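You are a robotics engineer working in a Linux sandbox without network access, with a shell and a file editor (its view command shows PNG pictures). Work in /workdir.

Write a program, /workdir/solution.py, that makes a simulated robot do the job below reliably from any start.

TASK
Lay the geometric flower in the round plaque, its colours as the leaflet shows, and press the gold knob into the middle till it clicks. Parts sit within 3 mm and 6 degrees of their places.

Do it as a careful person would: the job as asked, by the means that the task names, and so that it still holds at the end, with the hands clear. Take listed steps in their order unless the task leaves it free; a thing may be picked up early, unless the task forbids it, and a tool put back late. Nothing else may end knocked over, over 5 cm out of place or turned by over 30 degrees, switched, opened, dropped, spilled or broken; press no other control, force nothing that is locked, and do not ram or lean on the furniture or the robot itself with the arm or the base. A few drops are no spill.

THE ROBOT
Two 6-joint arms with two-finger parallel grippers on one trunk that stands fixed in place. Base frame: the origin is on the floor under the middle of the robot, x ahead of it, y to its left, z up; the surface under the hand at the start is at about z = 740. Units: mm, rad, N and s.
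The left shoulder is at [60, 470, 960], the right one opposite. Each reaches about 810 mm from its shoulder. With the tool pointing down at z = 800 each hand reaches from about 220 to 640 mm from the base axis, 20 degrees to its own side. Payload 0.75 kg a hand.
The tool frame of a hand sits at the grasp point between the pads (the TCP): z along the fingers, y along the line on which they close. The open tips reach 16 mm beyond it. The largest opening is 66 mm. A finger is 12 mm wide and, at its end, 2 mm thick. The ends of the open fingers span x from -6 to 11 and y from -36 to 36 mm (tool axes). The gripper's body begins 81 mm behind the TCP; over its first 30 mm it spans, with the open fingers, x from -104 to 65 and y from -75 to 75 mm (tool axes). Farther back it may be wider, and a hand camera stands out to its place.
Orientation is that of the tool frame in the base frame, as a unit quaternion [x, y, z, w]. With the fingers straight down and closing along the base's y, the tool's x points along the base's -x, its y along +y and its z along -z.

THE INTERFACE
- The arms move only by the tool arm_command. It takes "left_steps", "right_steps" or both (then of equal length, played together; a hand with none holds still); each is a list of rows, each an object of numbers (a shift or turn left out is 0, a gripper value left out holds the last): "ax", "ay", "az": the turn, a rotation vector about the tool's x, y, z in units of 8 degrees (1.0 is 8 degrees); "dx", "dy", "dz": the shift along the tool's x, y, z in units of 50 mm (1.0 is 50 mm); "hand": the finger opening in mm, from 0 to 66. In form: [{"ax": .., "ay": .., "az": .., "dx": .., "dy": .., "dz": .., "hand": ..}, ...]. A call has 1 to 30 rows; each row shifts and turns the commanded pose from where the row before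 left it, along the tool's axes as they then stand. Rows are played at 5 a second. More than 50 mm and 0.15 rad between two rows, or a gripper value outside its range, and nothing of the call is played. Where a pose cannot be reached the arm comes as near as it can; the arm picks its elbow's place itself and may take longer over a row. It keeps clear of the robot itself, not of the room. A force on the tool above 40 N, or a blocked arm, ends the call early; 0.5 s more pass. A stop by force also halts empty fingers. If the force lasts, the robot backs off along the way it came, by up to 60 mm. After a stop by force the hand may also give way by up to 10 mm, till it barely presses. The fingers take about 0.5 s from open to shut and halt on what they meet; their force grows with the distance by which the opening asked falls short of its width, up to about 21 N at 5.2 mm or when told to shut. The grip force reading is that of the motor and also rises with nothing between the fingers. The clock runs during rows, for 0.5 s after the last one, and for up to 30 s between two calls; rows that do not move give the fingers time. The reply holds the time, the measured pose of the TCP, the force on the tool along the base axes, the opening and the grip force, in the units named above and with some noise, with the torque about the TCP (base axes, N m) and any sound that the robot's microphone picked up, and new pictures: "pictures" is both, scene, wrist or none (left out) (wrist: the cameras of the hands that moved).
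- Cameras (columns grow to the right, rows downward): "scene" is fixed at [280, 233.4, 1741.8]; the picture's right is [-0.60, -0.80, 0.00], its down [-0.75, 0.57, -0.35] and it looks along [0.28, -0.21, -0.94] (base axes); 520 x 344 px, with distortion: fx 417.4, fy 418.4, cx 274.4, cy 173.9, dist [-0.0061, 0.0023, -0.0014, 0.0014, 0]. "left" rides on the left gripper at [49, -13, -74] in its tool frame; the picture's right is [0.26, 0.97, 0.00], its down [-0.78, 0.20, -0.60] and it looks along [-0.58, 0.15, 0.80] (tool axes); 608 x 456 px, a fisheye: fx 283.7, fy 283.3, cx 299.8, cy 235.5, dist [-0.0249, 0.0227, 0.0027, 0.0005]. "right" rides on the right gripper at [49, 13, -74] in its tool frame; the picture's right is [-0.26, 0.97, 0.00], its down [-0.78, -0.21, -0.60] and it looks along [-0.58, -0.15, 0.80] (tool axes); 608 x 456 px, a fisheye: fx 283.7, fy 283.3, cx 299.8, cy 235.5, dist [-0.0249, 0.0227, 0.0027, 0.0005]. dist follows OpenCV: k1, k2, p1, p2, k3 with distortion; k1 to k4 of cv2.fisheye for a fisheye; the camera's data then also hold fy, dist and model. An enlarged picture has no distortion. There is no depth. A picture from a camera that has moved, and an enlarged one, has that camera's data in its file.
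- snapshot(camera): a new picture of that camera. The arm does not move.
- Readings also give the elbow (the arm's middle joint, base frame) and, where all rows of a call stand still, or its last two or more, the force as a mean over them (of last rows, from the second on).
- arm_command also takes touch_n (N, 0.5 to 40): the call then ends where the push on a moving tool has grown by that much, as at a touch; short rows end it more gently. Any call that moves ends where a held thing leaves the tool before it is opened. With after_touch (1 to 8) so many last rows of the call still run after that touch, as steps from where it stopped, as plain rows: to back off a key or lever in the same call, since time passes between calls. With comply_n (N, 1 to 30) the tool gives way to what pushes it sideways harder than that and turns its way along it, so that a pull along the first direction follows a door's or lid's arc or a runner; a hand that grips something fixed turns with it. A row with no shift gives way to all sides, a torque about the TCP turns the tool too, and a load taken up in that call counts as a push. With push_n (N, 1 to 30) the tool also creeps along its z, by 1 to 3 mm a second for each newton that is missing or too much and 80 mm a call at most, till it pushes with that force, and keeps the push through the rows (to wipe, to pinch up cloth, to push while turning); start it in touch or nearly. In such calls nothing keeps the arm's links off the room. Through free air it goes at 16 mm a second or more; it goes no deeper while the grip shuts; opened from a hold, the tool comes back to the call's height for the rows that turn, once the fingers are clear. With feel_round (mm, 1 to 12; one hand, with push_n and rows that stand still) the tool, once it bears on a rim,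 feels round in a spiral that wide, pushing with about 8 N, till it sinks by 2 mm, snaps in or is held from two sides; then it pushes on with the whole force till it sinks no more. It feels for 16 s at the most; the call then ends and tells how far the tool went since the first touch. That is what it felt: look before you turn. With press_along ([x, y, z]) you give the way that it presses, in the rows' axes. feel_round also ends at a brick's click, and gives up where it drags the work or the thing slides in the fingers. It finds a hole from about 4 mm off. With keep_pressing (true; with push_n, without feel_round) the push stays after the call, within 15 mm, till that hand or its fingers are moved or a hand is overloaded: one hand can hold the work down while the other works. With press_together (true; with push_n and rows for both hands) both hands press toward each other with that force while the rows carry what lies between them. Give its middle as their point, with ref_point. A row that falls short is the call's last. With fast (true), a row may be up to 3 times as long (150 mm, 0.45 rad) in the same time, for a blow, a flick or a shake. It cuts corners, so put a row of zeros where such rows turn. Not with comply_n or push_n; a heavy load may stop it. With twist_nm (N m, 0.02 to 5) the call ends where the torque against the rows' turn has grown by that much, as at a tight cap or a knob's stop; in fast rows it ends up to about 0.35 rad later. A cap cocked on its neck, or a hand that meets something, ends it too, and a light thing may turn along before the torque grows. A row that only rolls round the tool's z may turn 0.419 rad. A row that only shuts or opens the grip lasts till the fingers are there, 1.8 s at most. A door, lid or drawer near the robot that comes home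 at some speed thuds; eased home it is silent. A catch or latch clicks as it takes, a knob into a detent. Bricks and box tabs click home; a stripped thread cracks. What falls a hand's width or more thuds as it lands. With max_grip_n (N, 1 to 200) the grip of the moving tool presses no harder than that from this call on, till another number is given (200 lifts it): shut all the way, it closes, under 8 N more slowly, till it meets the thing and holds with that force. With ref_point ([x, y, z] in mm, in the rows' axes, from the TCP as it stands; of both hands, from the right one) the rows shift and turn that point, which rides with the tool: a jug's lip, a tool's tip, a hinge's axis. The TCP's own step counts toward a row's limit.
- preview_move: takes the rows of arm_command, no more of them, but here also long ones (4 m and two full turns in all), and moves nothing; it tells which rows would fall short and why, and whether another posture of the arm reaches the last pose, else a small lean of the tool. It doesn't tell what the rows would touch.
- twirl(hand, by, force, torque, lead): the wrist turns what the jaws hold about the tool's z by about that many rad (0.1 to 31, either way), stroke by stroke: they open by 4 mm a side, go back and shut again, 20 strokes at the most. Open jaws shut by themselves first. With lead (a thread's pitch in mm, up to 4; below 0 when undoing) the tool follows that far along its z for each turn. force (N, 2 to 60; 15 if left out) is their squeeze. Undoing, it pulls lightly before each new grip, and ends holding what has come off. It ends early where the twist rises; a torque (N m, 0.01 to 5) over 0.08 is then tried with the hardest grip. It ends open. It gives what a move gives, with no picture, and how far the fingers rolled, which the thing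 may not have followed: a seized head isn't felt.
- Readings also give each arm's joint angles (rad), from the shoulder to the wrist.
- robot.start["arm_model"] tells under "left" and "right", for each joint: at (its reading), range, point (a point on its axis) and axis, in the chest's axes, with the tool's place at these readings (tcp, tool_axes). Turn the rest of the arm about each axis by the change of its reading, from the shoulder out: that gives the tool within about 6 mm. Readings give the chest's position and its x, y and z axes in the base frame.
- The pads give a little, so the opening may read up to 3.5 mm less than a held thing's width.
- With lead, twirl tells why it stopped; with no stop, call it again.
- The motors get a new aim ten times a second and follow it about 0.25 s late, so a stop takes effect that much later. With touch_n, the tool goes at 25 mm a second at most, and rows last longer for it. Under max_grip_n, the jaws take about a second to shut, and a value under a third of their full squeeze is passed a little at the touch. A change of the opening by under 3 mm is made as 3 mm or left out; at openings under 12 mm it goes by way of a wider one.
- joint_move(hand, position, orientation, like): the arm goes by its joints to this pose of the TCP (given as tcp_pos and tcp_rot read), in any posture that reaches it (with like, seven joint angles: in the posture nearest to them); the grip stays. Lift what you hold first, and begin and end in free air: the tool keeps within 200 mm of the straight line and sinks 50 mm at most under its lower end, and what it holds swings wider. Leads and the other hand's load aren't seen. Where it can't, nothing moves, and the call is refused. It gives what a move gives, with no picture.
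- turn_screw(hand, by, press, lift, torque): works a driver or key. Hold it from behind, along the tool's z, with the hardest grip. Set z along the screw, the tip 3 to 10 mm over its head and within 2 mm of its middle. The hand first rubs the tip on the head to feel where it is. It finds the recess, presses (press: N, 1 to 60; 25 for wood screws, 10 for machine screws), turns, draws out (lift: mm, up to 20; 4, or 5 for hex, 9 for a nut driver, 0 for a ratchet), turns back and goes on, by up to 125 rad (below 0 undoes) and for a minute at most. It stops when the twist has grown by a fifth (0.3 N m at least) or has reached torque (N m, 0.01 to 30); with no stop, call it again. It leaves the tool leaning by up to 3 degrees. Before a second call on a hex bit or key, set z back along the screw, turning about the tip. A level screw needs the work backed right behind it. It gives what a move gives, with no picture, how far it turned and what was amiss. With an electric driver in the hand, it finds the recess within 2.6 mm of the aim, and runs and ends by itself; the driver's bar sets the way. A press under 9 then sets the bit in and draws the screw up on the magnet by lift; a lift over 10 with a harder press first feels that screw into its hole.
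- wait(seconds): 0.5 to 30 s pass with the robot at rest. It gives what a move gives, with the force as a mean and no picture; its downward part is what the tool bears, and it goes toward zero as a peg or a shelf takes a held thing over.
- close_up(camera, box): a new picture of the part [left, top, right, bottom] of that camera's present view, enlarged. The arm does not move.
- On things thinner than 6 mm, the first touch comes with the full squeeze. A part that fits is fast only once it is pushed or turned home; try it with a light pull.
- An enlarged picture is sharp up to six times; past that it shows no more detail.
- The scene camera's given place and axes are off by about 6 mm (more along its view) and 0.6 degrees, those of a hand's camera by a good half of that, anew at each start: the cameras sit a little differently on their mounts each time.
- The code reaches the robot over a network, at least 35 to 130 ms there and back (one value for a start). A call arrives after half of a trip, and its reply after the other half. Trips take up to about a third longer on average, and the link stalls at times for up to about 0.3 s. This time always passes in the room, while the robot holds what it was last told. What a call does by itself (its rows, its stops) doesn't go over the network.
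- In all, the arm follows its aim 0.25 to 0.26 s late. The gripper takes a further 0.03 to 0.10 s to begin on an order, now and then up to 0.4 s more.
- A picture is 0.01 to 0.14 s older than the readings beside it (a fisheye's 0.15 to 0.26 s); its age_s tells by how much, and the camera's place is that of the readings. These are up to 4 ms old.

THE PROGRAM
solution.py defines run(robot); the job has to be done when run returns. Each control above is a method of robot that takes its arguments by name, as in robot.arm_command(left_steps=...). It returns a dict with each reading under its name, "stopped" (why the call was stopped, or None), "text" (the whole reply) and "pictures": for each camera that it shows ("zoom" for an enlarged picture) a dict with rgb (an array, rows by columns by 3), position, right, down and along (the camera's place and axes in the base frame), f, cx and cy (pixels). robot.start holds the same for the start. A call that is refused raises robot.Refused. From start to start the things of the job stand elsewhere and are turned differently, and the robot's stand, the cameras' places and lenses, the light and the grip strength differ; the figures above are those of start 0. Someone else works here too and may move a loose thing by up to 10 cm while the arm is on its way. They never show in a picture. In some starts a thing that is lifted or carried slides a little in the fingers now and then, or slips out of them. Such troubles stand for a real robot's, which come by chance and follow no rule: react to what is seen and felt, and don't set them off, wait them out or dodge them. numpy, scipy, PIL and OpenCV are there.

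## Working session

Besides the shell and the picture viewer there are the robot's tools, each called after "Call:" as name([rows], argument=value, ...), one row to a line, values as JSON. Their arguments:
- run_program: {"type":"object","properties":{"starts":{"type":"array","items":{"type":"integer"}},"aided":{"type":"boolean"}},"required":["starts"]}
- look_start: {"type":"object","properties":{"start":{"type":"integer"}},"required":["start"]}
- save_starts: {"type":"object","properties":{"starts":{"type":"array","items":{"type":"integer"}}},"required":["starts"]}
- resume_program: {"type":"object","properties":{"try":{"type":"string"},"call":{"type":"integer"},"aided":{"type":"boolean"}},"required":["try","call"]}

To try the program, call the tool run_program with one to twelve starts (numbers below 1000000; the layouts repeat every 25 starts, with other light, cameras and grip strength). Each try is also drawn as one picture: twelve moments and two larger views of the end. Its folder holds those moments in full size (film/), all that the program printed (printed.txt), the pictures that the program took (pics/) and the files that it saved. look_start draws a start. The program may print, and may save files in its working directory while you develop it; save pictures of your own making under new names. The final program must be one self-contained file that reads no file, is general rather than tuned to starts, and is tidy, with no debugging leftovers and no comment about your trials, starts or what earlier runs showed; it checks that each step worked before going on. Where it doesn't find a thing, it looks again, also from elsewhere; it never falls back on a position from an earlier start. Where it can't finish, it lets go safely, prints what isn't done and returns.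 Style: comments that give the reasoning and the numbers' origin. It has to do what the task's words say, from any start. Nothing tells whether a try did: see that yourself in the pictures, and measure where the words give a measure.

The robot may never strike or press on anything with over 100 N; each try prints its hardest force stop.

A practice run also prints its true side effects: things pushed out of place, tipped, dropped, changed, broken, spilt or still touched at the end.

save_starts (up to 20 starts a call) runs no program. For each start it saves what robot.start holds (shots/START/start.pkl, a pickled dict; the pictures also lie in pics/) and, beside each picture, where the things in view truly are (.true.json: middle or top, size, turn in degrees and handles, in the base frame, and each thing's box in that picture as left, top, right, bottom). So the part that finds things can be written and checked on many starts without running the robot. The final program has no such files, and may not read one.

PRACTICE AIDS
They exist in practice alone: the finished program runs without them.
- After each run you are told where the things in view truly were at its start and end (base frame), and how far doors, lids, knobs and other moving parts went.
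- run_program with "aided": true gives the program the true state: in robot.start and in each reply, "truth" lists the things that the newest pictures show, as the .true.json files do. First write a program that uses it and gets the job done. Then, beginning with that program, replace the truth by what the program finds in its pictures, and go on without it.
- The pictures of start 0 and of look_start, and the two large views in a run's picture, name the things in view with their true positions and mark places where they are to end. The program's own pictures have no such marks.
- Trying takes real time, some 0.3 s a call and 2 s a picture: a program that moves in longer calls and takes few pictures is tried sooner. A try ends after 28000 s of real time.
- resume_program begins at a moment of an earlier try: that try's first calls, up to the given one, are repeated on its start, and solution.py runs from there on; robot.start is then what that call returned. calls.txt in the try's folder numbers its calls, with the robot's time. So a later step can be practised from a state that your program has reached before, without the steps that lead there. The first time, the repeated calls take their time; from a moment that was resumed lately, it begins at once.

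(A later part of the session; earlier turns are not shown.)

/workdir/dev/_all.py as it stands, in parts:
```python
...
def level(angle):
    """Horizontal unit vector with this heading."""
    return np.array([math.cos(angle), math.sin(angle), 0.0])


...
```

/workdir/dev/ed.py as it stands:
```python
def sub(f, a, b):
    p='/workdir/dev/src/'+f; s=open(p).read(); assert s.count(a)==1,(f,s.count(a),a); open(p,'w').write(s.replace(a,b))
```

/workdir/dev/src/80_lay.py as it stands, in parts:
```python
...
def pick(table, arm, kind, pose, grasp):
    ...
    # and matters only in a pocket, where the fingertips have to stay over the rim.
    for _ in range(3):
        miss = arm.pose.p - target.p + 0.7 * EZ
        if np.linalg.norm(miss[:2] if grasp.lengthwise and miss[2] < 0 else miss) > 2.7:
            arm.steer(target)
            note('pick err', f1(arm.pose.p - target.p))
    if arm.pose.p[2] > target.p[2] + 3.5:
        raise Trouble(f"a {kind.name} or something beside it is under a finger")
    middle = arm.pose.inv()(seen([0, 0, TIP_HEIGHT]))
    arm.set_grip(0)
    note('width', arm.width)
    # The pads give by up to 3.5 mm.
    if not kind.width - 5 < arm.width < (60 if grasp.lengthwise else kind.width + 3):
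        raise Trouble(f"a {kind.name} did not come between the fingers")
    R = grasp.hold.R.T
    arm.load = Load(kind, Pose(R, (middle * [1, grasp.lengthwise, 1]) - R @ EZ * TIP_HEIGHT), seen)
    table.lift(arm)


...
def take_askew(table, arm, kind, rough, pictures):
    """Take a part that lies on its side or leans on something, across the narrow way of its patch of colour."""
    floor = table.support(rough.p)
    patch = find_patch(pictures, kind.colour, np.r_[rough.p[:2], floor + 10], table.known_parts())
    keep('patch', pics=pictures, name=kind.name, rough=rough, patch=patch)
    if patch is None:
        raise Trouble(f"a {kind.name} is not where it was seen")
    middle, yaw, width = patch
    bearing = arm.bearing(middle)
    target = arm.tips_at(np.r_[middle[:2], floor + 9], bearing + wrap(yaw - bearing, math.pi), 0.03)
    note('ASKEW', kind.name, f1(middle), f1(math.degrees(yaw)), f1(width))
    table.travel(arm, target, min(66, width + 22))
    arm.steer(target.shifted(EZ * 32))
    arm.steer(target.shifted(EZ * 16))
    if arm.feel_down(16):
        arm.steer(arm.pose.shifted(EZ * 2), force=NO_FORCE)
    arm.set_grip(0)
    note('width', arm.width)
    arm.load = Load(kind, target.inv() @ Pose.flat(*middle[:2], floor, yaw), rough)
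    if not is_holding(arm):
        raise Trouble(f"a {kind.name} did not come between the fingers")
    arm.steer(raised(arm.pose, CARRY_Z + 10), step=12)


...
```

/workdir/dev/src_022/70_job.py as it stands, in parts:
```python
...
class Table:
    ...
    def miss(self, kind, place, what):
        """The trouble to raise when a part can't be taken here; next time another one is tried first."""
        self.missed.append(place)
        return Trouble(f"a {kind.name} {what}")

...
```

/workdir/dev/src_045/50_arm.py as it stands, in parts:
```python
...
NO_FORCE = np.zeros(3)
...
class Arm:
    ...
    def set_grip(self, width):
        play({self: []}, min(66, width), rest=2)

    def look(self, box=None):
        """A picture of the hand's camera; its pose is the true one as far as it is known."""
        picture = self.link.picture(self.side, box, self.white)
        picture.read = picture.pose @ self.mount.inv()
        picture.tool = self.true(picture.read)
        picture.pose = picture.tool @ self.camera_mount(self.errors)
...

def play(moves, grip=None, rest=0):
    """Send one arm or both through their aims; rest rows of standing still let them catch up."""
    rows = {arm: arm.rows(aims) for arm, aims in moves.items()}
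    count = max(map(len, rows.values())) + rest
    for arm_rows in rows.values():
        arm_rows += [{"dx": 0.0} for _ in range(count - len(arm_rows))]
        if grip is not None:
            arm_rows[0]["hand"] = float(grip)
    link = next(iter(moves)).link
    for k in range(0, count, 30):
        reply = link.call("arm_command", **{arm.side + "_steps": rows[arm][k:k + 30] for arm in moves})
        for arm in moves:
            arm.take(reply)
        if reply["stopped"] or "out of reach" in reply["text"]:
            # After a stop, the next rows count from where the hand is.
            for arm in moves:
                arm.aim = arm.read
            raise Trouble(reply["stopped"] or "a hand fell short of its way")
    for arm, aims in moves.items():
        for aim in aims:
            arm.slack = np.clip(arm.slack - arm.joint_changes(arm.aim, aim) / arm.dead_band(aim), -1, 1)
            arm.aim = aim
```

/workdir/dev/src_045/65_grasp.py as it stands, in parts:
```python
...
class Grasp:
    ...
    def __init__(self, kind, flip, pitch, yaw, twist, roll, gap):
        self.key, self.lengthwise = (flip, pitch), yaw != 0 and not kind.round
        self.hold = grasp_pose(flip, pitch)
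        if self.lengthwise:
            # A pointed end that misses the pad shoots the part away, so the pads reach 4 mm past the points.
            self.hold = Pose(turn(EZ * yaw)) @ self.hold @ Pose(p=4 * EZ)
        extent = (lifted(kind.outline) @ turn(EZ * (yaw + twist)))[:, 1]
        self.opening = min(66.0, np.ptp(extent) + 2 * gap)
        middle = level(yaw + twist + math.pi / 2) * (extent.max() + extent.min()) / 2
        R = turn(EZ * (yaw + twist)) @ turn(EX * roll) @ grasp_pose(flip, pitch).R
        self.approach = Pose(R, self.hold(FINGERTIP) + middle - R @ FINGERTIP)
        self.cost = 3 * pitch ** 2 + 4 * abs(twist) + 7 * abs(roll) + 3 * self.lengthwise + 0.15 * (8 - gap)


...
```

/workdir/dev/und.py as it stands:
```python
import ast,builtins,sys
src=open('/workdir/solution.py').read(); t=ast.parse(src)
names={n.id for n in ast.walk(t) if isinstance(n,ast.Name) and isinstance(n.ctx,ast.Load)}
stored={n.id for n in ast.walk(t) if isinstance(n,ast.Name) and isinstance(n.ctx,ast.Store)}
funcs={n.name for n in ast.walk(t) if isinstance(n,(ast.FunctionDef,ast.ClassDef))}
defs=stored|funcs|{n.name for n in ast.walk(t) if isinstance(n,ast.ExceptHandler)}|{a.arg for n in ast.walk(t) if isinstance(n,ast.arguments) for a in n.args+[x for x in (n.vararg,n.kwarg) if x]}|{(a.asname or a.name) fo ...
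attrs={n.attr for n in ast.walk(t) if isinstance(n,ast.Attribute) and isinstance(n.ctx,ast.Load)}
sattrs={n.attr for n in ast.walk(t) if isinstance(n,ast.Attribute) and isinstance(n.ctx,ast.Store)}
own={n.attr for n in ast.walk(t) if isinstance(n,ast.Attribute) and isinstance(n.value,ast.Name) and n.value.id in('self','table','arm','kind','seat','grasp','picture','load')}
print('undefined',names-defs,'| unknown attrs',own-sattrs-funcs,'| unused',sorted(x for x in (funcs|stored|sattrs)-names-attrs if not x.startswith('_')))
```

```bash
cd /workdir/dev; cat src/10_geom.py src/20_shapes.py; cat ed.py build.py dbg.py summ.py; cat ../solution.py | tail -40
```

```text
"""Lay the geometric flower in the round plaque as the leaflet shows, and press the gold knob home.

The plan:
1. Fold the arms away; find the plaque, the parts and the leaflet's colours with the fixed camera.
2. Calibrate each arm on the plaque. The readings are off by millimetres and degrees, and a pocket leaves 0.5 mm.
3. Draw the plaque to where the arms reach all of its pockets from above.
4. Lay each part: find it again from close by, take it, measure it in the fingers and the plaque under it,
   slip it into its pocket point first, let go, and look whether it lies there.
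5. Press the knob till its click is heard, and push the plaque back to where it was.
After any trouble the hands are freed and the whole table is looked over again.

Units are mm, rad and N; poses are in the base frame unless another one is named.
"""
import functools
import itertools
import math
import re

import cv2
import numpy as np
from scipy.optimize import least_squares
from scipy.spatial.transform import Rotation

# ---------------------------------------------------------------- Geometry and pictures

EX, EY, EZ = np.eye(3)


def unit(v):
    return v / np.linalg.norm(v, axis=-1, keepdims=True)


def apart(a, b):
    """Distance as seen from above."""
    return np.linalg.norm(a[:2] - b[:2])


def turn(vector):
    """Rotation matrix of a rotation vector."""
    return cv2.Rodrigues(np.array(vector, float))[0]


def turn_vector(matrix):
    return Rotation.from_matrix(matrix).as_rotvec()


def swing(start, end):
    """The shortest rotation from one unit vector to another."""
    axis = np.cross(start, end)
    return turn(axis * math.atan2(np.linalg.norm(axis), start @ end) / (np.linalg.norm(axis) + 1e-12))


def wrap(angle, period=2 * math.pi):
    return (angle + period / 2) % period - period / 2


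def heading(v):
    return math.atan2(v[1], v[0])


def level(angle):
    """Horizontal unit vector with this heading."""
    return np.array([math.cos(angle), math.sin(angle), 0.0])


class Pose:
    """A rigid transform: a @ b chains two, a(points) moves points."""

    def __init__(self, R=np.eye(3), p=(0, 0, 0)):
        self.R, self.p = np.array(R, float), np.array(p, float)

    @staticmethod
    def flat(x, y, z, yaw=0.0):
        return Pose(turn(EZ * yaw), (x, y, z))

    def __matmul__(self, other):
        return Pose(self.R @ other.R, self.R @ other.p + self.p)

    def __call__(self, points):
        return np.asarray(points, float) @ self.R.T + self.p

    def inv(self):
        return Pose(self.R.T, -self.R.T @ self.p)

    def shifted(self, by):
        return Pose(self.R, self.p + by)

    @property
    def yaw(self):
        return heading(self.R[:, 0])

    @property
    def tilt(self):
        return math.acos(np.clip(self.R[2, 2], -1, 1))


class Picture:
    """A picture with its lens model; pose maps camera axes (right, down, along) to the base.

    white is the colour in which this camera shows white. A hand's picture also has the tool's pose, read and true.
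    """

    def __init__(self, data, white=None):
        self.rgb, self.white, self.read, self.tool = data["rgb"], white, None, None
        u, _, vt = np.linalg.svd(np.array([data["right"], data["down"], data["along"]], float).T)
        self.pose = Pose(u @ vt, data["position"])
        self.focal = np.array([data["f"], data.get("fy", data["f"])], float)
        self.middle = np.array([data["cx"], data["cy"]], float)
        self.fisheye = data.get("model") == "fisheye"
        self.dist = np.array(data.get("dist", np.zeros(5)), float)

    def pixels(self, points):
        """Pixels of points given in the camera's frame, by OpenCV's two lens models."""
        xy, z, k = points[..., :2], points[..., 2:], self.dist
        if self.fisheye:
            r = np.linalg.norm(xy, axis=-1, keepdims=True) + 1e-9
            t = np.arctan2(r, z)
            s = t * t
            xy = xy / r * t * (1 + s * (k[0] + s * (k[1] + s * (k[2] + s * k[3]))))
        else:
            xy = xy / np.maximum(z, 1e-3)
            if k.any():
                s = (xy * xy).sum(-1, keepdims=True)
                skew = np.array([k[3], k[2]])
                xy = xy * (1 + s * (k[0] + s * (k[1] + s * k[4])) + 2 * (xy @ skew)[..., None]) + s * skew
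        return xy * self.focal + self.middle

    def sample(self, image, points):
        """Values of the image where a 2-d array of camera-frame points appears; 0 outside."""
        uv = np.clip(self.pixels(points), -9, 9999).astype(np.float32)
        return cv2.remap(image, uv[..., 0], uv[..., 1], cv2.INTER_LINEAR)


class TopView:
    """A picture redrawn, with pitch mm to a pixel, on the xy plane of a frame that is given in the camera's frame."""

    def __init__(self, picture, frame, xs, ys, pitch):
        self.corner, self.pitch = np.array([xs[0], ys[0]], float), pitch
        x, y = np.meshgrid(np.arange(xs[0], xs[1], pitch), np.arange(ys[0], ys[1], pitch))
        self.xy = np.stack([x, y], -1)
        self.rgb = picture.sample(picture.rgb, frame(np.stack([x, y, 0 * x], -1))).astype(np.float32)

    def place(self, column, row):
        return self.corner + self.pitch * np.array([column, row])
# ---------------------------------------------------------------- The plaque

def mirrored(half):
    """Anticlockwise outline from its upper half, which starts and ends on the x axis."""
    half = np.array(half, float)
    return np.vstack([half, half[-2:0:-1] * [1, -1]])


def regular(radius, corners, phase=0.0):
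    a = phase + np.arange(corners) * 2 * math.pi / corners
    return radius * np.c_[np.cos(a), np.sin(a)]


def edge_normals(outline):
    along = unit(np.roll(outline, -1, 0) - outline)
    return np.c_[along[:, 1], -along[:, 0]]


def grown(outline, by):
    """The outline with each edge moved outward."""
    n = edge_normals(outline)
    before = np.roll(n, 1, 0)
    return outline + by * (n + before) / (1 + (n * before).sum(1, keepdims=True))


def lifted(xy, z=0.0):
    return np.c_[xy, np.full(len(xy), z)]


def along_edge(a, b, pitch, margin):
    """Points on a line, kept off its ends, where corners blur the edge."""
    length = np.linalg.norm(b - a)
    count = max(1, int((length - 2 * margin) / pitch) + 1)
    s = np.linspace(margin, length - margin, count) if count > 1 else np.array([length / 2])
    return a + s[:, None] * (b - a) / length


# The table's height is the task's. All other sizes are the kit's own, measured in enlarged pictures.
# The plaque's frame is in the middle of its top, with x through a slim pocket.
TABLE_Z = 740.0
PLAQUE_RADIUS, PLAQUE_HEIGHT, POCKET_DEPTH = 124.0, 22.0, 6.0
PLAQUE_Z = TABLE_Z + PLAQUE_HEIGHT
SLIM_POCKET = mirrored([(28.64, 0), (19.18, 8.45), (8.02, 13.01), (-8.02, 13.01), (-19.18, 8.45), (-28.64, 0)])
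WIDE_POCKET = mirrored([(20.45, 0), (15.31, 11.26), (7.1, 18.44), (-7.1, 18.44), (-36.83, 0)])
KNOB_HOLE = regular(14.89, 12, math.pi / 12)
SLIM_RING, WIDE_RING = 51.52, 95.2
SIXTH = math.pi / 3
# Outline and place of six slim pockets, of six wide ones between and beyond them, and of the knob's hole.
POCKETS = ([(SLIM_POCKET, Pose.flat(*level(k * SIXTH) * SLIM_RING, k * SIXTH)) for k in range(6)]
           + [(WIDE_POCKET, Pose.flat(*level((k + .5) * SIXTH) * WIDE_RING, (k + .5) * SIXTH)) for k in range(6)]
           + [(KNOB_HOLE, Pose())])
def sub(f, a, b):
    p='/workdir/dev/src/'+f; s=open(p).read(); assert s.count(a)==1,(f,s.count(a),a); open(p,'w').write(s.replace(a,b))
import glob,sys,re
def source(upto=99,extra=(),clean=False):
    fs=[f for f in sorted(glob.glob('/workdir/dev/src/*.py')) if int(f.split('/')[-1][:2])<=upto]
    s='\n\n\n'.join(open(f).read().strip('\n') for f in fs+list(extra))+'\n'
    if clean: s=''.join(l for l in s.splitlines(True) if not re.match(r'\s*(note|keep)\(',l))
    return s
if __name__=='__main__':
    a=sys.argv[1:]
    s=source(clean=True) if a==['clean'] else source(int(a[0]),a[1:])
    compile(s,'solution.py','exec')
    open('/workdir/solution.py','w').write(s)
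import pickle
LOG = []; NOTES = []; SPY = []
BUDGET = 1400
class Budget(BaseException): pass
def note(*a): NOTES.append(f'{SPY[0].n if SPY else 0} ' + ' '.join(map(str, a)))
class Spy:
    def __init__(s, robot):
        SPY[:] = [s]; s.r = robot; s.start = robot.start; s.Refused = robot.Refused; s.n = 0; s.t = 0; s.truth = robot.start.get('truth')
    def __getattr__(s, name):
        f = getattr(s.r, name)
        def g(**kw):
            if s.n > BUDGET: raise Budget()
            r = f(**kw); s.n += 1; s.t = r.get('time_s', s.t)
            if s.n == 1: note('KEYS', [k for k in r if not k.startswith(('left', 'right'))])
            if r.get('truth'): s.truth = r['truth']
            if r.get('stopped'): print('   STOPPED', s.n, r['stopped'][:70]); note('STOPPED', r['stopped'])
            odd = [l for l in r['text'].split('\n') if not l.startswith(('left_', 'right_', 'time_s', 'chest', 'left joints', 'right joints', 'stopped', 'taken', 'stops so far', 'force stops so far')) and 'it has an f' not in l and l.strip()]
            if odd and name != 'preview_move': note('TEXT', odd, [k for k in r if not k.startswith(('left', 'right'))])
            return r
        return g
def f1(v): return np.round(np.asarray(v, float), 1).tolist()
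def f2(v): return np.round(np.asarray(v, float), 2).tolist()
def eul(P): return np.degrees(Rotation.from_matrix(P.R).as_euler('xyz'))
def plain(v):
    if isinstance(v, Pose): return ('Pose', v.R, v.p)
    if isinstance(v, Picture): return ('Picture', {k: plain(x) for k, x in v.__dict__.items() if k in ('rgb','pose','focal','middle','fisheye','dist','read','tool','white')})
    if isinstance(v, (list, tuple)): return [plain(x) for x in v]
    if isinstance(v, dict): return {k: plain(x) for k, x in v.items()}
    return v
def keep(tag, **kw): LOG.append(dict(tag=tag, n=SPY[0].n if SPY else 0, **plain(kw)))
def dump(): pickle.dump(LOG, open('log.pkl', 'wb')); open('notes.txt', 'w').write('\n'.join(NOTES) + '\n')
_run = run
def run(robot):
    try: _run(Spy(robot))
    finally: print('calls', SPY[0].n, 't', SPY[0].t); dump()
import sys,glob,re
for d in sorted(glob.glob(f'/workdir/runs/{sys.argv[1]}_start*')):
    L=open(d+'/notes.txt').read().split('\n')
    c=lambda w:sum(w in l for l in L)
    print(d[-11:],'plans',c(' PLAN '),'level',c(' level '),'dips',sum(' dip ' in l and ' dip ' not in p for p,l in zip(L,L[1:])),'putdown',c('PUT DOWN'),'askew',c('ASKEW'),'draw',c(' fingers ')//2, 'press',[l.split()[2] for l in L if ' press ' in l][-1:])
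    for l in L:
        if 'TROUBLE' in l or ' TEXT ' in l and 'snap' not in l: print('    ',l[:150])
def run(robot):
    def show(tag,r): print(tag,r['time_s'],r['left_width'],r['left_grip_force'],r['left_tcp_pos'],r['stopped'],[t['centre'] for t in r.get('truth',[]) if 'knob' in t['name']])
    Z={'dx':0}
    show('light',robot.arm_command(left_steps=[{'dx':0,'hand':0},Z],max_grip_n=5,pictures='wrist'))
    show('light',robot.arm_command(left_steps=[{'dx':0,'hand':0},Z],max_grip_n=5,pictures='wrist'))
    show('open',robot.arm_command(left_steps=[{'dx':0,'hand':48},Z,Z],pictures='wrist'))
    show('move',robot.arm_command(left_steps=[{'dx':-0.15,'dz':0.055},{'dx':-0.15,'dz':0.055},Z,Z,Z],pictures='wrist'))
    show('light',robot.arm_command(left_steps=[{'dx':0,'hand':0},Z],max_grip_n=5,pictures='wrist'))
    show('full',robot.arm_command(left_steps=[{'dx':0,'hand':0},Z],max_grip_n=200,pictures='wrist'))
    show('full',robot.arm_command(left_steps=[Z,Z],pictures='wrist'))
```

```bash
cd /workdir/dev; cp -r src src_050; python3 - <<'E'
from ed import sub
sub('50_arm.py','''        play({self: []}, min(66, width), rest=2)
''','''        play({self: []}, min(66, width), rest=2)

    def clasp(self):
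        """Shut the fingers with 5 N, then with full force: at once, that would shoot away a part that they miss."""
        for force in (5, 200):
            play({self: []}, 0, rest=2, max_grip_n=force)
''')
sub('50_arm.py','def play(moves, grip=None, rest=0):','def play(moves, grip=None, rest=0, **options):')
sub('50_arm.py','''for arm in moves})
''','''for arm in moves}, **options)
''')
sub('80_lay.py','''TIP_HEIGHT]))
    arm.set_grip(0)
''','''TIP_HEIGHT]))
    arm.clasp()
''')
sub('80_lay.py','''force=NO_FORCE)
    arm.set_grip(0)
''','''force=NO_FORCE)
    arm.clasp()
''')
sub('65_grasp.py','''extent.min()) / 2
''','''extent.min()) / 2
        if kind.round:
            # A leaning finger trails its tip, so the tip goes past the knob's middle to put the pad on it.
            middle -= level(yaw) * 8 * math.sin(pitch)
''')
E
python3 build.py 99 dbg.py; python3 build.py clean; awk 'length>120' ../solution.py; python3 build.py 99 dbg.py; grep -n "set_grip\|clasp" src/*; sed -n 1,60p src/40_parts.py
```

```text
src/50_arm.py:249:    def set_grip(self, width):
src/50_arm.py:252:    def clasp(self):
src/70_job.py:72:            arm.set_grip(arm.width + 7)
src/80_lay.py:50:    arm.clasp()
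src/80_lay.py:191:    arm.clasp()
src/80_lay.py:220:    arm.set_grip(arm.width + 9)
# ---------------------------------------------------------------- The parts

PART_HEIGHT, BEVEL = 16.6, 0.25
FREE = 1e3  # the spread of something that is not known


class Kind:
    """A sort of part: an upright prism with its origin in the middle of its bottom, between its flats.

    It looks the same after a turn by 2 pi / turns. sunk is what shows of it above its pocket.
    """

    def __init__(self, name, colour, outline, turns, height=PART_HEIGHT):
        self.name, self.colour, self.outline, self.turns, self.height = name, colour, outline, turns, height
        self.top = lifted(grown(outline, -BEVEL), height)
        self.round = turns > 2
        self.width = np.ptp(outline[:, 1])
        self.normals = edge_normals(outline)
        if height == PART_HEIGHT:
            self.sunk = type(self)(name, colour, outline, turns, height - POCKET_DEPTH)

    def silhouette(self, eye):
        """Corners of its outline as seen from a point, both in its own frame."""
        facing = ((eye[:2] - self.outline) * self.normals).sum(1) > 0
        corners = []
        for k, (bottom, top) in enumerate(zip(lifted(self.outline), self.top)):
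            corners.append(bottom if facing[k - 1] else top)
            if facing[k] != facing[k - 1]:
                corners.append(bottom if facing[k] else top)
        return np.array(corners)

    def edges(self, eye):
        """Points on the edges that show from there, and their directions."""
        corners = self.silhouette(eye)
        sides = zip(corners, np.roll(corners, -1, 0))
        return np.array([(p, unit(b - a)) for a, b in sides for p in along_edge(a, b, 1.5, 1.0)]).transpose(1, 0, 2)


class Knob(Kind):
    """A cylinder with a dome, which is the cap of a ball."""

    DOME, BALL = 4.4, 23.7
    RING = lifted(regular(1.0, 48))

    def edges(self, eye):
        """Its wall mirrors what is around it and hardly shows. The dome's rim shows all round, and tells the tilt."""
        centre = EZ * (self.height + self.DOME - self.BALL)
        ahead, up = self.RING @ eye, eye[2] - centre[2]
        # Seen from low down, the dome hides its far rim.
        horizon = np.arctan2(ahead, up) + np.arccos(np.minimum(1, self.BALL / np.hypot(ahead, up)))
        slope = np.minimum(horizon, math.asin((self.width / 2 - BEVEL) / self.BALL))[:, None]
        rim = centre + self.BALL * (self.RING * np.sin(slope) + EZ * np.cos(slope))
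        foot = self.RING[(ahead > (self.width + np.linalg.norm(eye[:2])) / 2) & (self.height == PART_HEIGHT)]
        return (np.vstack([rim, self.width / 2 * foot]),
                np.vstack([unit(np.roll(rim, -1, 0) - np.roll(rim, 1, 0)), np.cross(EZ, foot)]))


# A petal is half a millimetre smaller all round than its pocket.
SLIM, WIDE = grown(SLIM_POCKET, -0.5), grown(WIDE_POCKET, -0.5)
YELLOW = Kind("yellow petal", "yellow", SLIM, 2)
```

Call:
run_program(starts=[83,108,95,96,97,98,99,100,101,102,103,104])

```text
start 83: the program ran to its end; ended at 1039 s after 670 calls; force stops 0; side effects: none; picture: runs/053_start83/film.png
truly, at the start (base frame, mm): round plaque middle [583.0, -59.0, 751.0], turned 96.0 degrees; yellow petal middle [528.0, 269.0, 754.0], turned 7.0 degrees; teal petal middle [528.0, 205.0, 754.0], turned -5.0 degrees; yellow petal middle [614.0, 269.0, 754.0], turned -8.0 degrees; teal petal middle [528.0, 141.0, 754.0], turned 3.0 degrees; yellow petal middle [682.0, 111.0, 754.0], turned -18.0 degrees; teal petal middle [656.0, 186.0, 754.0], turned 156.0 degrees; blue petal middle [477.0, -415.0, 753.0], turned -118.0 degrees; green petal middle [587.0, -421.0, 753.0], turned -13.0 degrees; blue petal middle [592.0, -239.0, 754.0], turned 99.0 degrees; green petal middle [629.0, -333.0, 754.0], turned 74.0 degrees; blue petal middle [673.0, -426.0, 752.0], turned -178.0 degrees; green petal middle [507.0, -233.0, 754.0], turned 11.0 degrees; gold knob middle [681.0, 290.0, 756.0], turned 43.0 degrees; slim petal board middle [598.0, 205.0, 743.0], turned -90.0 degrees; wide petal board middle [598.0, -315.0, 743.0], turned -90.0 degrees
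truly, at the end (base frame, mm): round plaque middle [563.0, -56.0, 751.0], turned 99.0 degrees; yellow petal middle [570.0, -106.0, 765.0], turned -83.0 degrees; teal petal middle [611.0, -74.0, 765.0], turned 159.0 degrees; yellow petal middle [603.0, -23.0, 765.0], turned 40.0 degrees; teal petal middle [522.0, -88.0, 765.0], turned -141.0 degrees; yellow petal middle [514.0, -36.0, 765.0], turned 159.0 degrees; teal petal middle [555.0, -3.0, 765.0], turned 97.0 degrees; blue petal middle [617.0, -123.0, 765.0], turned -51.0 degrees; green petal middle [507.0, 13.0, 764.0], turned 129.0 degrees; blue petal middle [476.0, -68.0, 765.0], turned -171.0 degrees; green petal middle [531.0, -137.0, 765.0], turned -111.0 degrees; blue petal middle [594.0, 27.0, 765.0], turned 69.0 degrees; green petal middle [649.0, -42.0, 765.0], turned 9.0 degrees; gold knob middle [563.0, -56.0, 767.0], turned -40.0 degrees
The flower is laid and the knob has clicked.
calls 670 t 1038.2

start 108: the program ran to its end; ended at 941 s after 614 calls; force stops 0; side effects: none; picture: runs/053_start108/film.png
truly, at the start (base frame, mm): round plaque middle [583.0, -59.0, 751.0], turned 96.0 degrees; yellow petal middle [528.0, 269.0, 754.0], turned 7.0 degrees; teal petal middle [528.0, 205.0, 754.0], turned -5.0 degrees; yellow petal middle [614.0, 269.0, 754.0], turned -8.0 degrees; teal petal middle [528.0, 141.0, 754.0], turned 3.0 degrees; yellow petal middle [682.0, 111.0, 754.0], turned -18.0 degrees; teal petal middle [656.0, 186.0, 754.0], turned 156.0 degrees; blue petal middle [477.0, -415.0, 753.0], turned -118.0 degrees; green petal middle [587.0, -421.0, 753.0], turned -13.0 degrees; blue petal middle [592.0, -239.0, 754.0], turned 99.0 degrees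; green petal middle [629.0, -333.0, 754.0], turned 74.0 degrees; blue petal middle [673.0, -426.0, 752.0], turned -178.0 degrees; green petal middle [507.0, -233.0, 754.0], turned 11.0 degrees; gold knob middle [681.0, 290.0, 756.0], turned 43.0 degrees
truly, at the end (base frame, mm): round plaque middle [564.0, -56.0, 751.0], turned 98.0 degrees; yellow petal middle [571.0, -106.0, 765.0], turned -83.0 degrees; teal petal middle [611.0, -75.0, 765.0], turned 158.0 degrees; yellow petal middle [604.0, -24.0, 765.0], turned 39.0 degrees; teal petal middle [522.0, -87.0, 765.0], turned -142.0 degrees; yellow petal middle [515.0, -35.0, 765.0], turned 158.0 degrees; teal petal middle [557.0, -4.0, 765.0], turned 97.0 degrees; blue petal middle [617.0, -124.0, 764.0], turned -52.0 degrees; green petal middle [510.0, 14.0, 765.0], turned 128.0 degrees; blue petal middle [477.0, -67.0, 765.0], turned -172.0 degrees; green petal middle [530.0, -137.0, 765.0], turned -112.0 degrees; blue petal middle [597.0, 26.0, 765.0], turned 68.0 degrees; green petal middle [650.0, -44.0, 765.0], turned 8.0 degrees; gold knob middle [564.0, -56.0, 767.0], turned -21.0 degrees
The flower is laid and the knob has clicked.
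calls 614 t 939.8

start 95: the program ran to its end; ended at 955 s after 598 calls; force stops 0; side effects: none; picture: runs/053_start95/film.png
truly, at the start (base frame, mm): round plaque middle [558.0, -5.0, 751.0], turned -90.0 degrees; yellow petal middle [462.0, 350.0, 754.0], turned 80.0 degrees; teal petal middle [478.0, 255.0, 754.0], turned -5.0 degrees; yellow petal middle [557.0, 360.0, 754.0], turned -101.0 degrees; teal petal middle [478.0, 191.0, 754.0], turned 3.0 degrees; yellow petal middle [633.0, 331.0, 754.0], turned 94.0 degrees; teal petal middle [548.0, 215.0, 754.0], turned -52.0 degrees; blue petal middle [549.0, -183.0, 754.0], turned 97.0 degrees; green petal middle [434.0, -346.0, 754.0], turned -77.0 degrees; blue petal middle [668.0, -319.0, 754.0], turned -29.0 degrees; green petal middle [524.0, -267.0, 754.0], turned 96.0 degrees; blue petal middle [556.0, -346.0, 754.0], turned -102.0 degrees; green petal middle [670.0, -194.0, 752.0], turned 121.0 degrees; gold knob middle [619.0, 158.0, 756.0], turned -74.0 degrees; wide petal board middle [548.0, -265.0, 743.0], turned -90.0 degrees; slim petal board middle [548.0, 255.0, 743.0], turned -90.0 degrees
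truly, at the end (base frame, mm): round plaque middle [551.0, -5.0, 751.0], turned -90.0 degrees; yellow petal middle [551.0, -57.0, 765.0], turned -90.0 degrees; teal petal middle [595.0, -30.0, 765.0], turned 150.0 degrees; yellow petal middle [595.0, 22.0, 765.0], turned -148.0 degrees; teal petal middle [506.0, -30.0, 765.0], turned -150.0 degrees; yellow petal middle [505.0, 21.0, 764.0], turned -30.0 degrees; teal petal middle [550.0, 48.0, 765.0], turned 90.0 degrees; blue petal middle [595.0, -80.0, 765.0], turned -60.0 degrees; green petal middle [638.0, -4.0, 765.0], turned 0.0 degrees; blue petal middle [463.0, -5.0, 764.0], turned 180.0 degrees; green petal middle [506.0, 71.0, 765.0], turned 120.0 degrees; blue petal middle [594.0, 71.0, 765.0], turned 60.0 degrees; green petal middle [507.0, -81.0, 765.0], turned -120.0 degrees; gold knob middle [551.0, -5.0, 767.0], turned -65.0 degrees; wide petal board middle [548.0, -265.0, 743.0], turned -90.0 degrees
The flower is laid and the knob has clicked.
calls 598 t 953.7

start 96: the program ran to its end; ended at 985 s after 598 calls; force stops 0; side effects: none; picture: runs/053_start96/film.png
truly, at the start (base frame, mm): round plaque middle [586.0, -50.0, 751.0], turned -89.0 degrees; yellow petal middle [481.0, 268.0, 754.0], turned 7.0 degrees; teal petal middle [481.0, 204.0, 754.0], turned -5.0 degrees; yellow petal middle [551.0, 303.0, 754.0], turned 175.0 degrees; teal petal middle [481.0, 140.0, 754.0], turned 3.0 degrees; yellow petal middle [674.0, 234.0, 752.0], turned -87.0 degrees; teal petal middle [562.0, 189.0, 754.0], turned -17.0 degrees; blue petal middle [511.0, -234.0, 754.0], turned -84.0 degrees; green petal middle [669.0, -295.0, 753.0], turned -58.0 degrees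; blue petal middle [589.0, -251.0, 754.0], turned -8.0 degrees; green petal middle [503.0, -379.0, 754.0], turned 3.0 degrees; blue petal middle [645.0, -376.0, 754.0], turned 119.0 degrees; green petal middle [502.0, -316.0, 754.0], turned -175.0 degrees; gold knob middle [650.0, 112.0, 756.0], turned 128.0 degrees; wide petal board middle [548.0, -315.0, 743.0], turned -90.0 degrees; slim petal board middle [551.0, 204.0, 743.0], turned -90.0 degrees
truly, at the end (base frame, mm): round plaque middle [574.0, -49.0, 751.0], turned -87.0 degrees; yellow petal middle [577.0, -100.0, 765.0], turned -87.0 degrees; teal petal middle [620.0, -72.0, 765.0], turned -28.0 degrees; yellow petal middle [617.0, -20.0, 765.0], turned -145.0 degrees; teal petal middle [530.0, -77.0, 765.0], turned -146.0 degrees; yellow petal middle [527.0, -25.0, 764.0], turned -28.0 degrees; teal petal middle [571.0, 3.0, 765.0], turned -87.0 degrees; blue petal middle [613.0, 30.0, 765.0], turned 63.0 degrees; green petal middle [534.0, -127.0, 765.0], turned -117.0 degrees; blue petal middle [622.0, -121.0, 765.0], turned -57.0 degrees; green petal middle [526.0, 24.0, 765.0], turned 123.0 degrees; blue petal middle [488.0, -54.0, 765.0], turned -177.0 degrees; green petal middle [661.0, -43.0, 765.0], turned 3.0 degrees; gold knob middle [574.0, -49.0, 767.0], turned 142.0 degrees
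   STOPPED 165 stopped in row 6 (left hand): the held thing left the tool; the comman
Looking again: stopped in row 6 (left hand): the held thing left the tool; the commanded pose is now the measured one
The flower is laid and the knob has clicked.
calls 598 t 982.9

start 97: the program ran to its end; ended at 853 s after 561 calls; force stops 0; side effects: none; picture: runs/053_start97/film.png
truly, at the start (base frame, mm): round plaque middle [574.0, 52.0, 751.0], turned 90.0 degrees; yellow petal middle [474.0, 371.0, 754.0], turned 10.0 degrees; teal petal middle [478.0, 307.0, 754.0], turned -2.0 degrees; yellow petal middle [650.0, 402.0, 754.0], turned 57.0 degrees; teal petal middle [482.0, 243.0, 754.0], turned 6.0 degrees; yellow petal middle [537.0, 347.0, 754.0], turned -75.0 degrees; teal petal middle [640.0, 332.0, 754.0], turned 154.0 degrees; blue petal middle [506.0, -128.0, 754.0], turned 86.0 degrees; green petal middle [503.0, -215.0, 754.0], turned 175.0 degrees; blue petal middle [630.0, -134.0, 754.0], turned 15.0 degrees; green petal middle [490.0, -327.0, 752.0], turned 143.0 degrees; blue petal middle [564.0, -288.0, 754.0], turned -81.0 degrees; green petal middle [640.0, -276.0, 754.0], turned -18.0 degrees; gold knob middle [636.0, 252.0, 756.0], turned -156.0 degrees; slim petal board middle [548.0, 311.0, 743.0], turned -87.0 degrees; wide petal board middle [548.0, -215.0, 743.0], turned -90.0 degrees
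truly, at the end (base frame, mm): round plaque middle [561.0, 49.0, 751.0], turned 90.0 degrees; yellow petal middle [560.0, -3.0, 765.0], turned -90.0 degrees; teal petal middle [605.0, 23.0, 765.0], turned -32.0 degrees; yellow petal middle [515.0, 76.0, 765.0], turned -32.0 degrees; teal petal middle [515.0, 24.0, 765.0], turned -149.0 degrees; yellow petal middle [605.0, 75.0, 765.0], turned -150.0 degrees; teal petal middle [560.0, 102.0, 764.0], turned 89.0 degrees; blue petal middle [472.0, 50.0, 765.0], turned 180.0 degrees; green petal middle [647.0, 49.0, 765.0], turned 0.0 degrees; blue petal middle [605.0, 124.0, 764.0], turned 60.0 degrees; green petal middle [515.0, -27.0, 765.0], turned -120.0 degrees; blue petal middle [603.0, -27.0, 765.0], turned -60.0 degrees; green petal middle [517.0, 126.0, 765.0], turned 120.0 degrees; gold knob middle [561.0, 49.0, 767.0], turned -176.0 degrees; slim petal board middle [548.0, 312.0, 743.0], turned -87.0 degrees
Looking again: a green petal is not where it was seen
The flower is laid and the knob has clicked.
calls 561 t 851.4

start 98: the program ran to its end; ended at 893 s after 554 calls; force stops 0; side effects: none; picture: runs/053_start98/film.png
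truly, at the start (base frame, mm): round plaque middle [558.0, 45.0, 751.0], turned -90.0 degrees; yellow petal middle [381.0, 402.0, 748.0], turned 166.0 degrees; teal petal middle [478.0, 305.0, 754.0], turned -5.0 degrees; yellow petal middle [621.0, 359.0, 754.0], turned -7.0 degrees; teal petal middle [478.0, 241.0, 754.0], turned 3.0 degrees; yellow petal middle [511.0, 412.0, 753.0], turned 161.0 degrees; teal petal middle [578.0, 300.0, 754.0], turned 177.0 degrees; blue petal middle [498.0, -126.0, 754.0], turned 155.0 degrees; green petal middle [499.0, -213.0, 754.0], turned 177.0 degrees; blue petal middle [631.0, -156.0, 754.0], turned 0.0 degrees; green petal middle [502.0, -277.0, 754.0], turned 5.0 degrees; blue petal middle [674.0, -306.0, 752.0], turned 136.0 degrees; green petal middle [615.0, -218.0, 754.0], turned 173.0 degrees; gold knob middle [563.0, 198.0, 755.0], turned -171.0 degrees; wide petal board middle [544.0, -211.0, 743.0], turned -88.0 degrees; slim petal board middle [548.0, 305.0, 743.0], turned -90.0 degrees
truly, at the end (base frame, mm): round plaque middle [547.0, 42.0, 751.0], turned -92.0 degrees; yellow petal middle [545.0, -10.0, 765.0], turned 88.0 degrees; teal petal middle [590.0, 14.0, 765.0], turned -33.0 degrees; yellow petal middle [502.0, 69.0, 765.0], turned -32.0 degrees; teal petal middle [500.0, 17.0, 765.0], turned -151.0 degrees; yellow petal middle [592.0, 66.0, 765.0], turned 29.0 degrees; teal petal middle [548.0, 93.0, 765.0], turned 88.0 degrees; blue petal middle [588.0, -35.0, 764.0], turned -62.0 degrees; green petal middle [504.0, 119.0, 765.0], turned 118.0 degrees; blue petal middle [592.0, 115.0, 765.0], turned 58.0 degrees; green petal middle [634.0, 39.0, 765.0], turned -2.0 degrees; blue petal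 middle [459.0, 43.0, 765.0], turned 178.0 degrees; green petal middle [500.0, -33.0, 765.0], turned -122.0 degrees; gold knob middle [547.0, 42.0, 767.0], turned 156.0 degrees; slim petal board middle [548.0, 305.0, 743.0], turned -90.0 degrees
The flower is laid and the knob has clicked.
calls 554 t 890.9

start 99: the program ran to its end; ended at 910 s after 589 calls; force stops 0; side effects: none; picture: runs/053_start99/film.png
truly, at the start (base frame, mm): round plaque middle [521.0, 0.0, 751.0], turned -88.0 degrees; yellow petal middle [472.0, 329.0, 754.0], turned 141.0 degrees; teal petal middle [478.0, 255.0, 754.0], turned -5.0 degrees; yellow petal middle [575.0, 344.0, 754.0], turned 87.0 degrees; teal petal middle [478.0, 191.0, 754.0], turned 3.0 degrees; yellow petal middle [657.0, 205.0, 754.0], turned 158.0 degrees; teal petal middle [564.0, 255.0, 754.0], turned 4.0 degrees; blue petal middle [567.0, -343.0, 754.0], turned -95.0 degrees; green petal middle [640.0, -201.0, 754.0], turned -98.0 degrees; blue petal middle [460.0, -211.0, 754.0], turned 84.0 degrees; green petal middle [490.0, -278.0, 754.0], turned -14.0 degrees; blue petal middle [654.0, -342.0, 753.0], turned -67.0 degrees; green petal middle [574.0, -261.0, 754.0], turned 2.0 degrees; gold knob middle [670.0, 255.0, 755.0], turned 94.0 degrees; slim petal board middle [548.0, 255.0, 743.0], turned -90.0 degrees; wide petal board middle [533.0, -260.0, 743.0], turned -92.0 degrees
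truly, at the end (base frame, mm): round plaque middle [510.0, 0.0, 751.0], turned -86.0 degrees; yellow petal middle [513.0, -51.0, 765.0], turned -86.0 degrees; teal petal middle [556.0, -22.0, 765.0], turned -27.0 degrees; yellow petal middle [552.0, 30.0, 765.0], turned 36.0 degrees; teal petal middle [466.0, -29.0, 765.0], turned -145.0 degrees; yellow petal middle [462.0, 23.0, 765.0], turned 154.0 degrees; teal petal middle [505.0, 53.0, 765.0], turned -86.0 degrees; blue petal middle [423.0, -6.0, 765.0], turned -176.0 degrees; green petal middle [471.0, -79.0, 765.0], turned -116.0 degrees; blue petal middle [559.0, -71.0, 765.0], turned -56.0 degrees; green petal middle [596.0, 7.0, 765.0], turned 4.0 degrees; blue petal middle [547.0, 80.0, 765.0], turned 64.0 degrees; green petal middle [460.0, 72.0, 765.0], turned 124.0 degrees; gold knob middle [510.0, 0.0, 767.0], turned 25.0 degrees; wide petal board middle [533.0, -260.0, 743.0], turned -92.0 degrees
Looking again: a blue petal is not where it was seen
The flower is laid and the knob has clicked.
calls 589 t 909.1

start 100: the program ran to its end; ended at 944 s after 599 calls; force stops 0; side effects: none; picture: runs/053_start100/film.png
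truly, at the start (base frame, mm): round plaque middle [558.0, -5.0, 751.0], turned -90.0 degrees; yellow petal middle [479.0, 334.0, 754.0], turned 2.0 degrees; teal petal middle [473.0, 270.0, 754.0], turned -10.0 degrees; yellow petal middle [625.0, 314.0, 754.0], turned -158.0 degrees; teal petal middle [468.0, 206.0, 754.0], turned -2.0 degrees; yellow petal middle [653.0, 242.0, 754.0], turned 95.0 degrees; teal petal middle [641.0, 158.0, 754.0], turned -172.0 degrees; blue petal middle [475.0, -181.0, 754.0], turned -151.0 degrees; green petal middle [520.0, -277.0, 754.0], turned -88.0 degrees; blue petal middle [589.0, -201.0, 754.0], turned -8.0 degrees; green petal middle [493.0, -360.0, 754.0], turned -129.0 degrees; blue petal middle [621.0, -378.0, 752.0], turned 101.0 degrees; green petal middle [663.0, -243.0, 754.0], turned -127.0 degrees; gold knob middle [579.0, 258.0, 756.0], turned 131.0 degrees; wide petal board middle [548.0, -265.0, 743.0], turned -90.0 degrees
truly, at the end (base frame, mm): round plaque middle [541.0, -5.0, 751.0], turned -91.0 degrees; yellow petal middle [540.0, -57.0, 765.0], turned -91.0 degrees; teal petal middle [585.0, -31.0, 765.0], turned 148.0 degrees; yellow petal middle [585.0, 21.0, 765.0], turned -149.0 degrees; teal petal middle [495.0, -30.0, 765.0], turned -150.0 degrees; yellow petal middle [495.0, 22.0, 765.0], turned -31.0 degrees; teal petal middle [541.0, 47.0, 765.0], turned 89.0 degrees; blue petal middle [583.0, -81.0, 765.0], turned -61.0 degrees; green petal middle [498.0, 72.0, 765.0], turned 119.0 degrees; blue petal middle [585.0, 70.0, 765.0], turned 59.0 degrees; green petal middle [628.0, -6.0, 765.0], turned -1.0 degrees; blue petal middle [454.0, -4.0, 765.0], turned 179.0 degrees; green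 petal middle [495.0, -80.0, 765.0], turned -121.0 degrees; gold knob middle [541.0, -5.0, 767.0], turned 99.0 degrees; wide petal board middle [548.0, -265.0, 743.0], turned -90.0 degrees
The flower is laid and the knob has clicked.
calls 599 t 942.6

start 101: the program ran to its end; ended at 843 s after 540 calls; force stops 0; side effects: none; picture: runs/053_start101/film.png
truly, at the start (base frame, mm): round plaque middle [508.0, -46.0, 751.0], turned -89.0 degrees; yellow petal middle [475.0, 295.0, 754.0], turned -152.0 degrees; teal petal middle [478.0, 205.0, 754.0], turned -5.0 degrees; yellow petal middle [638.0, 180.0, 754.0], turned -151.0 degrees; teal petal middle [478.0, 141.0, 754.0], turned 3.0 degrees; yellow petal middle [549.0, 199.0, 754.0], turned -42.0 degrees; teal petal middle [563.0, 284.0, 754.0], turned 147.0 degrees; blue petal middle [469.0, -250.0, 754.0], turned 26.0 degrees; green petal middle [441.0, -377.0, 753.0], turned 85.0 degrees; blue petal middle [594.0, -240.0, 754.0], turned -5.0 degrees; green petal middle [541.0, -398.0, 754.0], turned 44.0 degrees; blue petal middle [587.0, -307.0, 754.0], turned -108.0 degrees; green petal middle [674.0, -338.0, 754.0], turned -133.0 degrees; gold knob middle [639.0, 257.0, 756.0], turned -69.0 degrees; slim petal board middle [548.0, 205.0, 743.0], turned -90.0 degrees; wide petal board middle [557.0, -306.0, 743.0], turned -87.0 degrees
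truly, at the end (base frame, mm): round plaque middle [489.0, -43.0, 751.0], turned -91.0 degrees; yellow petal middle [487.0, -94.0, 765.0], turned 88.0 degrees; teal petal middle [532.0, -69.0, 765.0], turned 149.0 degrees; yellow petal middle [443.0, -16.0, 765.0], turned 148.0 degrees; teal petal middle [443.0, -67.0, 765.0], turned -151.0 degrees; yellow petal middle [533.0, -18.0, 765.0], turned 30.0 degrees; teal petal middle [489.0, 9.0, 765.0], turned 89.0 degrees; blue petal middle [533.0, 33.0, 765.0], turned 59.0 degrees; green petal middle [446.0, 34.0, 765.0], turned 119.0 degrees; blue petal middle [401.0, -40.0, 765.0], turned 179.0 degrees; green petal middle [575.0, -44.0, 765.0], turned -1.0 degrees; blue petal middle [531.0, -119.0, 765.0], turned -61.0 degrees; green petal middle [443.0, -118.0, 765.0], turned -121.0 degrees; gold knob middle [489.0, -43.0, 767.0], turned -100.0 degrees; wide petal board middle [557.0, -306.0, 743.0], turned -87.0 degrees
The flower is laid and the knob has clicked.
calls 540 t 841.4

start 102: the program ran to its end; ended at 937 s after 591 calls; force stops 0; side effects: none; picture: runs/053_start102/film.png
truly, at the start (base frame, mm): round plaque middle [523.0, 111.0, 751.0], turned -92.0 degrees; yellow petal middle [470.0, 438.0, 754.0], turned 9.0 degrees; teal petal middle [472.0, 374.0, 754.0], turned -3.0 degrees; yellow petal middle [647.0, 386.0, 754.0], turned -88.0 degrees; teal petal middle [474.0, 310.0, 754.0], turned 5.0 degrees; yellow petal middle [586.0, 361.0, 754.0], turned 101.0 degrees; teal petal middle [657.0, 462.0, 754.0], turned -35.0 degrees; blue petal middle [620.0, -82.0, 754.0], turned -161.0 degrees; green petal middle [522.0, -92.0, 754.0], turned 88.0 degrees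; blue petal middle [425.0, -259.0, 752.0], turned -27.0 degrees; green petal middle [550.0, -240.0, 754.0], turned 170.0 degrees; blue petal middle [676.0, -230.0, 753.0], turned 175.0 degrees; green petal middle [594.0, -173.0, 754.0], turned 5.0 degrees; gold knob middle [648.0, 302.0, 756.0], turned 126.0 degrees; wide petal board middle [553.0, -173.0, 743.0], turned -89.0 degrees; slim petal board middle [541.0, 376.0, 743.0], turned -88.0 degrees
truly, at the end (base frame, mm): round plaque middle [509.0, 105.0, 751.0], turned -96.0 degrees; yellow petal middle [503.0, 54.0, 765.0], turned -96.0 degrees; teal petal middle [550.0, 75.0, 765.0], turned -38.0 degrees; yellow petal middle [467.0, 136.0, 765.0], turned 144.0 degrees; teal petal middle [461.0, 84.0, 765.0], turned 24.0 degrees; yellow petal middle [556.0, 126.0, 765.0], turned 24.0 degrees; teal petal middle [514.0, 156.0, 765.0], turned 85.0 degrees; blue petal middle [560.0, 175.0, 765.0], turned 54.0 degrees; green petal middle [473.0, 185.0, 765.0], turned 114.0 degrees; blue petal middle [422.0, 114.0, 765.0], turned 174.0 degrees; green petal middle [458.0, 35.0, 765.0], turned -126.0 degrees; blue petal middle [544.0, 25.0, 765.0], turned -66.0 degrees; green petal middle [595.0, 96.0, 765.0], turned -6.0 degrees; gold knob middle [509.0, 105.0, 767.0], turned 113.0 degrees; slim petal board middle [541.0, 376.0, 743.0], turned -88.0 degrees
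The flower is laid and the knob has clicked.
calls 591 t 935.5

start 103: the program ran to its end; ended at 1112 s after 713 calls; force stops 0; side effects: none; picture: runs/053_start103/film.png
truly, at the start (base frame, mm): round plaque middle [558.0, -5.0, 751.0], turned -90.0 degrees; yellow petal middle [463.0, 347.0, 754.0], turned -38.0 degrees; teal petal middle [478.0, 255.0, 754.0], turned -5.0 degrees; yellow petal middle [533.0, 342.0, 754.0], turned 108.0 degrees; teal petal middle [488.0, 165.0, 754.0], turned 14.0 degrees; yellow petal middle [583.0, 173.0, 754.0], turned -89.0 degrees; teal petal middle [586.0, 295.0, 754.0], turned -105.0 degrees; blue petal middle [669.0, -324.0, 753.0], turned 149.0 degrees; green petal middle [433.0, -377.0, 752.0], turned 98.0 degrees; blue petal middle [621.0, -190.0, 754.0], turned -159.0 degrees; green petal middle [496.0, -265.0, 754.0], turned 18.0 degrees; blue petal middle [582.0, -379.0, 752.0], turned 68.0 degrees; green petal middle [494.0, -172.0, 754.0], turned 22.0 degrees; gold knob middle [644.0, 362.0, 755.0], turned -53.0 degrees; wide petal board middle [548.0, -265.0, 743.0], turned -90.0 degrees; slim petal board middle [548.0, 255.0, 743.0], turned -90.0 degrees
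truly, at the end (base frame, mm): round plaque middle [545.0, -5.0, 751.0], turned -91.0 degrees; yellow petal middle [544.0, -56.0, 765.0], turned 89.0 degrees; teal petal middle [499.0, -30.0, 765.0], turned -150.0 degrees; yellow petal middle [590.0, 21.0, 765.0], turned 31.0 degrees; teal petal middle [589.0, -31.0, 765.0], turned -32.0 degrees; yellow petal middle [500.0, 22.0, 765.0], turned 149.0 degrees; teal petal middle [545.0, 47.0, 765.0], turned 89.0 degrees; blue petal middle [589.0, 70.0, 765.0], turned 59.0 degrees; green petal middle [632.0, -6.0, 764.0], turned -1.0 degrees; blue petal middle [588.0, -81.0, 765.0], turned -61.0 degrees; green petal middle [501.0, 71.0, 765.0], turned 119.0 degrees; blue petal middle [457.0, -4.0, 765.0], turned 179.0 degrees; green petal middle [500.0, -80.0, 765.0], turned -121.0 degrees; gold knob middle [545.0, -5.0, 767.0], turned -88.0 degrees
Looking again: a teal petal is not where it was seen
Looking again: a blue petal is not where it was seen
The flower is laid and the knob has clicked.
calls 713 t 1110.3

start 104: the program ran to its end; ended at 1008 s after 658 calls; force stops 0; side effects: none; picture: runs/053_start104/film.png
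truly, at the start (base frame, mm): round plaque middle [488.0, -53.0, 751.0], turned 1.0 degrees; yellow petal middle [478.0, 269.0, 754.0], turned 7.0 degrees; teal petal middle [478.0, 205.0, 754.0], turned -5.0 degrees; yellow petal middle [586.0, 310.0, 754.0], turned -110.0 degrees; teal petal middle [478.0, 141.0, 754.0], turned 3.0 degrees; yellow petal middle [569.0, 117.0, 754.0], turned -3.0 degrees; teal petal middle [551.0, 209.0, 754.0], turned -63.0 degrees; blue petal middle [503.0, -251.0, 754.0], turned 7.0 degrees; green petal middle [503.0, -315.0, 754.0], turned 175.0 degrees; blue petal middle [638.0, -247.0, 754.0], turned 44.0 degrees; green petal middle [670.0, -411.0, 753.0], turned 92.0 degrees; blue petal middle [581.0, -417.0, 754.0], turned -126.0 degrees; green petal middle [458.0, -404.0, 754.0], turned -71.0 degrees; gold knob middle [640.0, 108.0, 756.0], turned 145.0 degrees; slim petal board middle [548.0, 205.0, 743.0], turned -90.0 degrees
truly, at the end (base frame, mm): round plaque middle [479.0, -51.0, 751.0], turned 0.0 degrees; yellow petal middle [452.0, -96.0, 764.0], turned -120.0 degrees; teal petal middle [504.0, -96.0, 765.0], turned -61.0 degrees; yellow petal middle [530.0, -51.0, 765.0], turned -179.0 degrees; teal petal middle [426.0, -51.0, 765.0], turned 0.0 degrees; yellow petal middle [452.0, -5.0, 765.0], turned 119.0 degrees; teal petal middle [504.0, -6.0, 765.0], turned 60.0 degrees; blue petal middle [554.0, -7.0, 765.0], turned 30.0 degrees; green petal middle [554.0, -95.0, 765.0], turned -30.0 degrees; blue petal middle [478.0, -139.0, 765.0], turned -90.0 degrees; green petal middle [402.0, -94.0, 765.0], turned -150.0 degrees; blue petal middle [403.0, -7.0, 765.0], turned 150.0 degrees; green petal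 middle [478.0, 37.0, 765.0], turned 90.0 degrees; gold knob middle [479.0, -51.0, 767.0], turned 127.0 degrees; wide petal board middle [548.0, -315.0, 743.0], turned -90.0 degrees
The flower is laid and the knob has clicked.
calls 658 t 1006.5
```

```bash
cd /workdir/dev; python3 summ.py 053; cp -r src src_053; python3 build.py clean; awk 'length>120' ../solution.py; python3 und.py; grep -n "note(\|keep(\|f1(\|f2(\|eul(" ../solution.py; wc ../solution.py; cp ../solution.py sol053.py; ls ../runs/053_start96
```

```text
53_start100 plans 14 level 16 dips 17 putdown 1 askew 0 draw 2 press ['28']
53_start101 plans 13 level 14 dips 15 putdown 0 askew 0 draw 2 press ['18']
53_start102 plans 14 level 14 dips 14 putdown 1 askew 0 draw 3 press ['18']
53_start103 plans 18 level 19 dips 21 putdown 3 askew 0 draw 2 press ['18']
     186 TROUBLE a teal petal is not where it was seen 
     285 TROUBLE a blue petal is not where it was seen 
53_start104 plans 16 level 19 dips 20 putdown 3 askew 0 draw 2 press ['8']
53_start108 plans 16 level 16 dips 16 putdown 3 askew 0 draw 2 press ['28']
053_start83 plans 16 level 16 dips 16 putdown 3 askew 0 draw 3 press ['43']
053_start95 plans 15 level 16 dips 16 putdown 2 askew 0 draw 2 press ['23']
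053_start96 plans 15 level 13 dips 13 putdown 2 askew 0 draw 3 press ['8']
     165 TROUBLE stopped in row 6 (left hand): the held thing left the tool; the commanded pose is now the measured one 
053_start97 plans 14 level 15 dips 15 putdown 0 askew 0 draw 2 press ['13']
     345 TROUBLE a green petal is not where it was seen 
053_start98 plans 14 level 14 dips 14 putdown 1 askew 0 draw 2 press ['18']
053_start99 plans 15 level 14 dips 16 putdown 1 askew 0 draw 2 press ['13']
     320 TROUBLE a blue petal is not where it was seen 
undefined set() | unknown attrs {'DOME', 'BALL', 'RING'} | unused ['run']
  2137  14035 102859 ../solution.py
calls.txt
film
film.png
log.pkl
notes.txt
pics
printed.txt
solution.py
```

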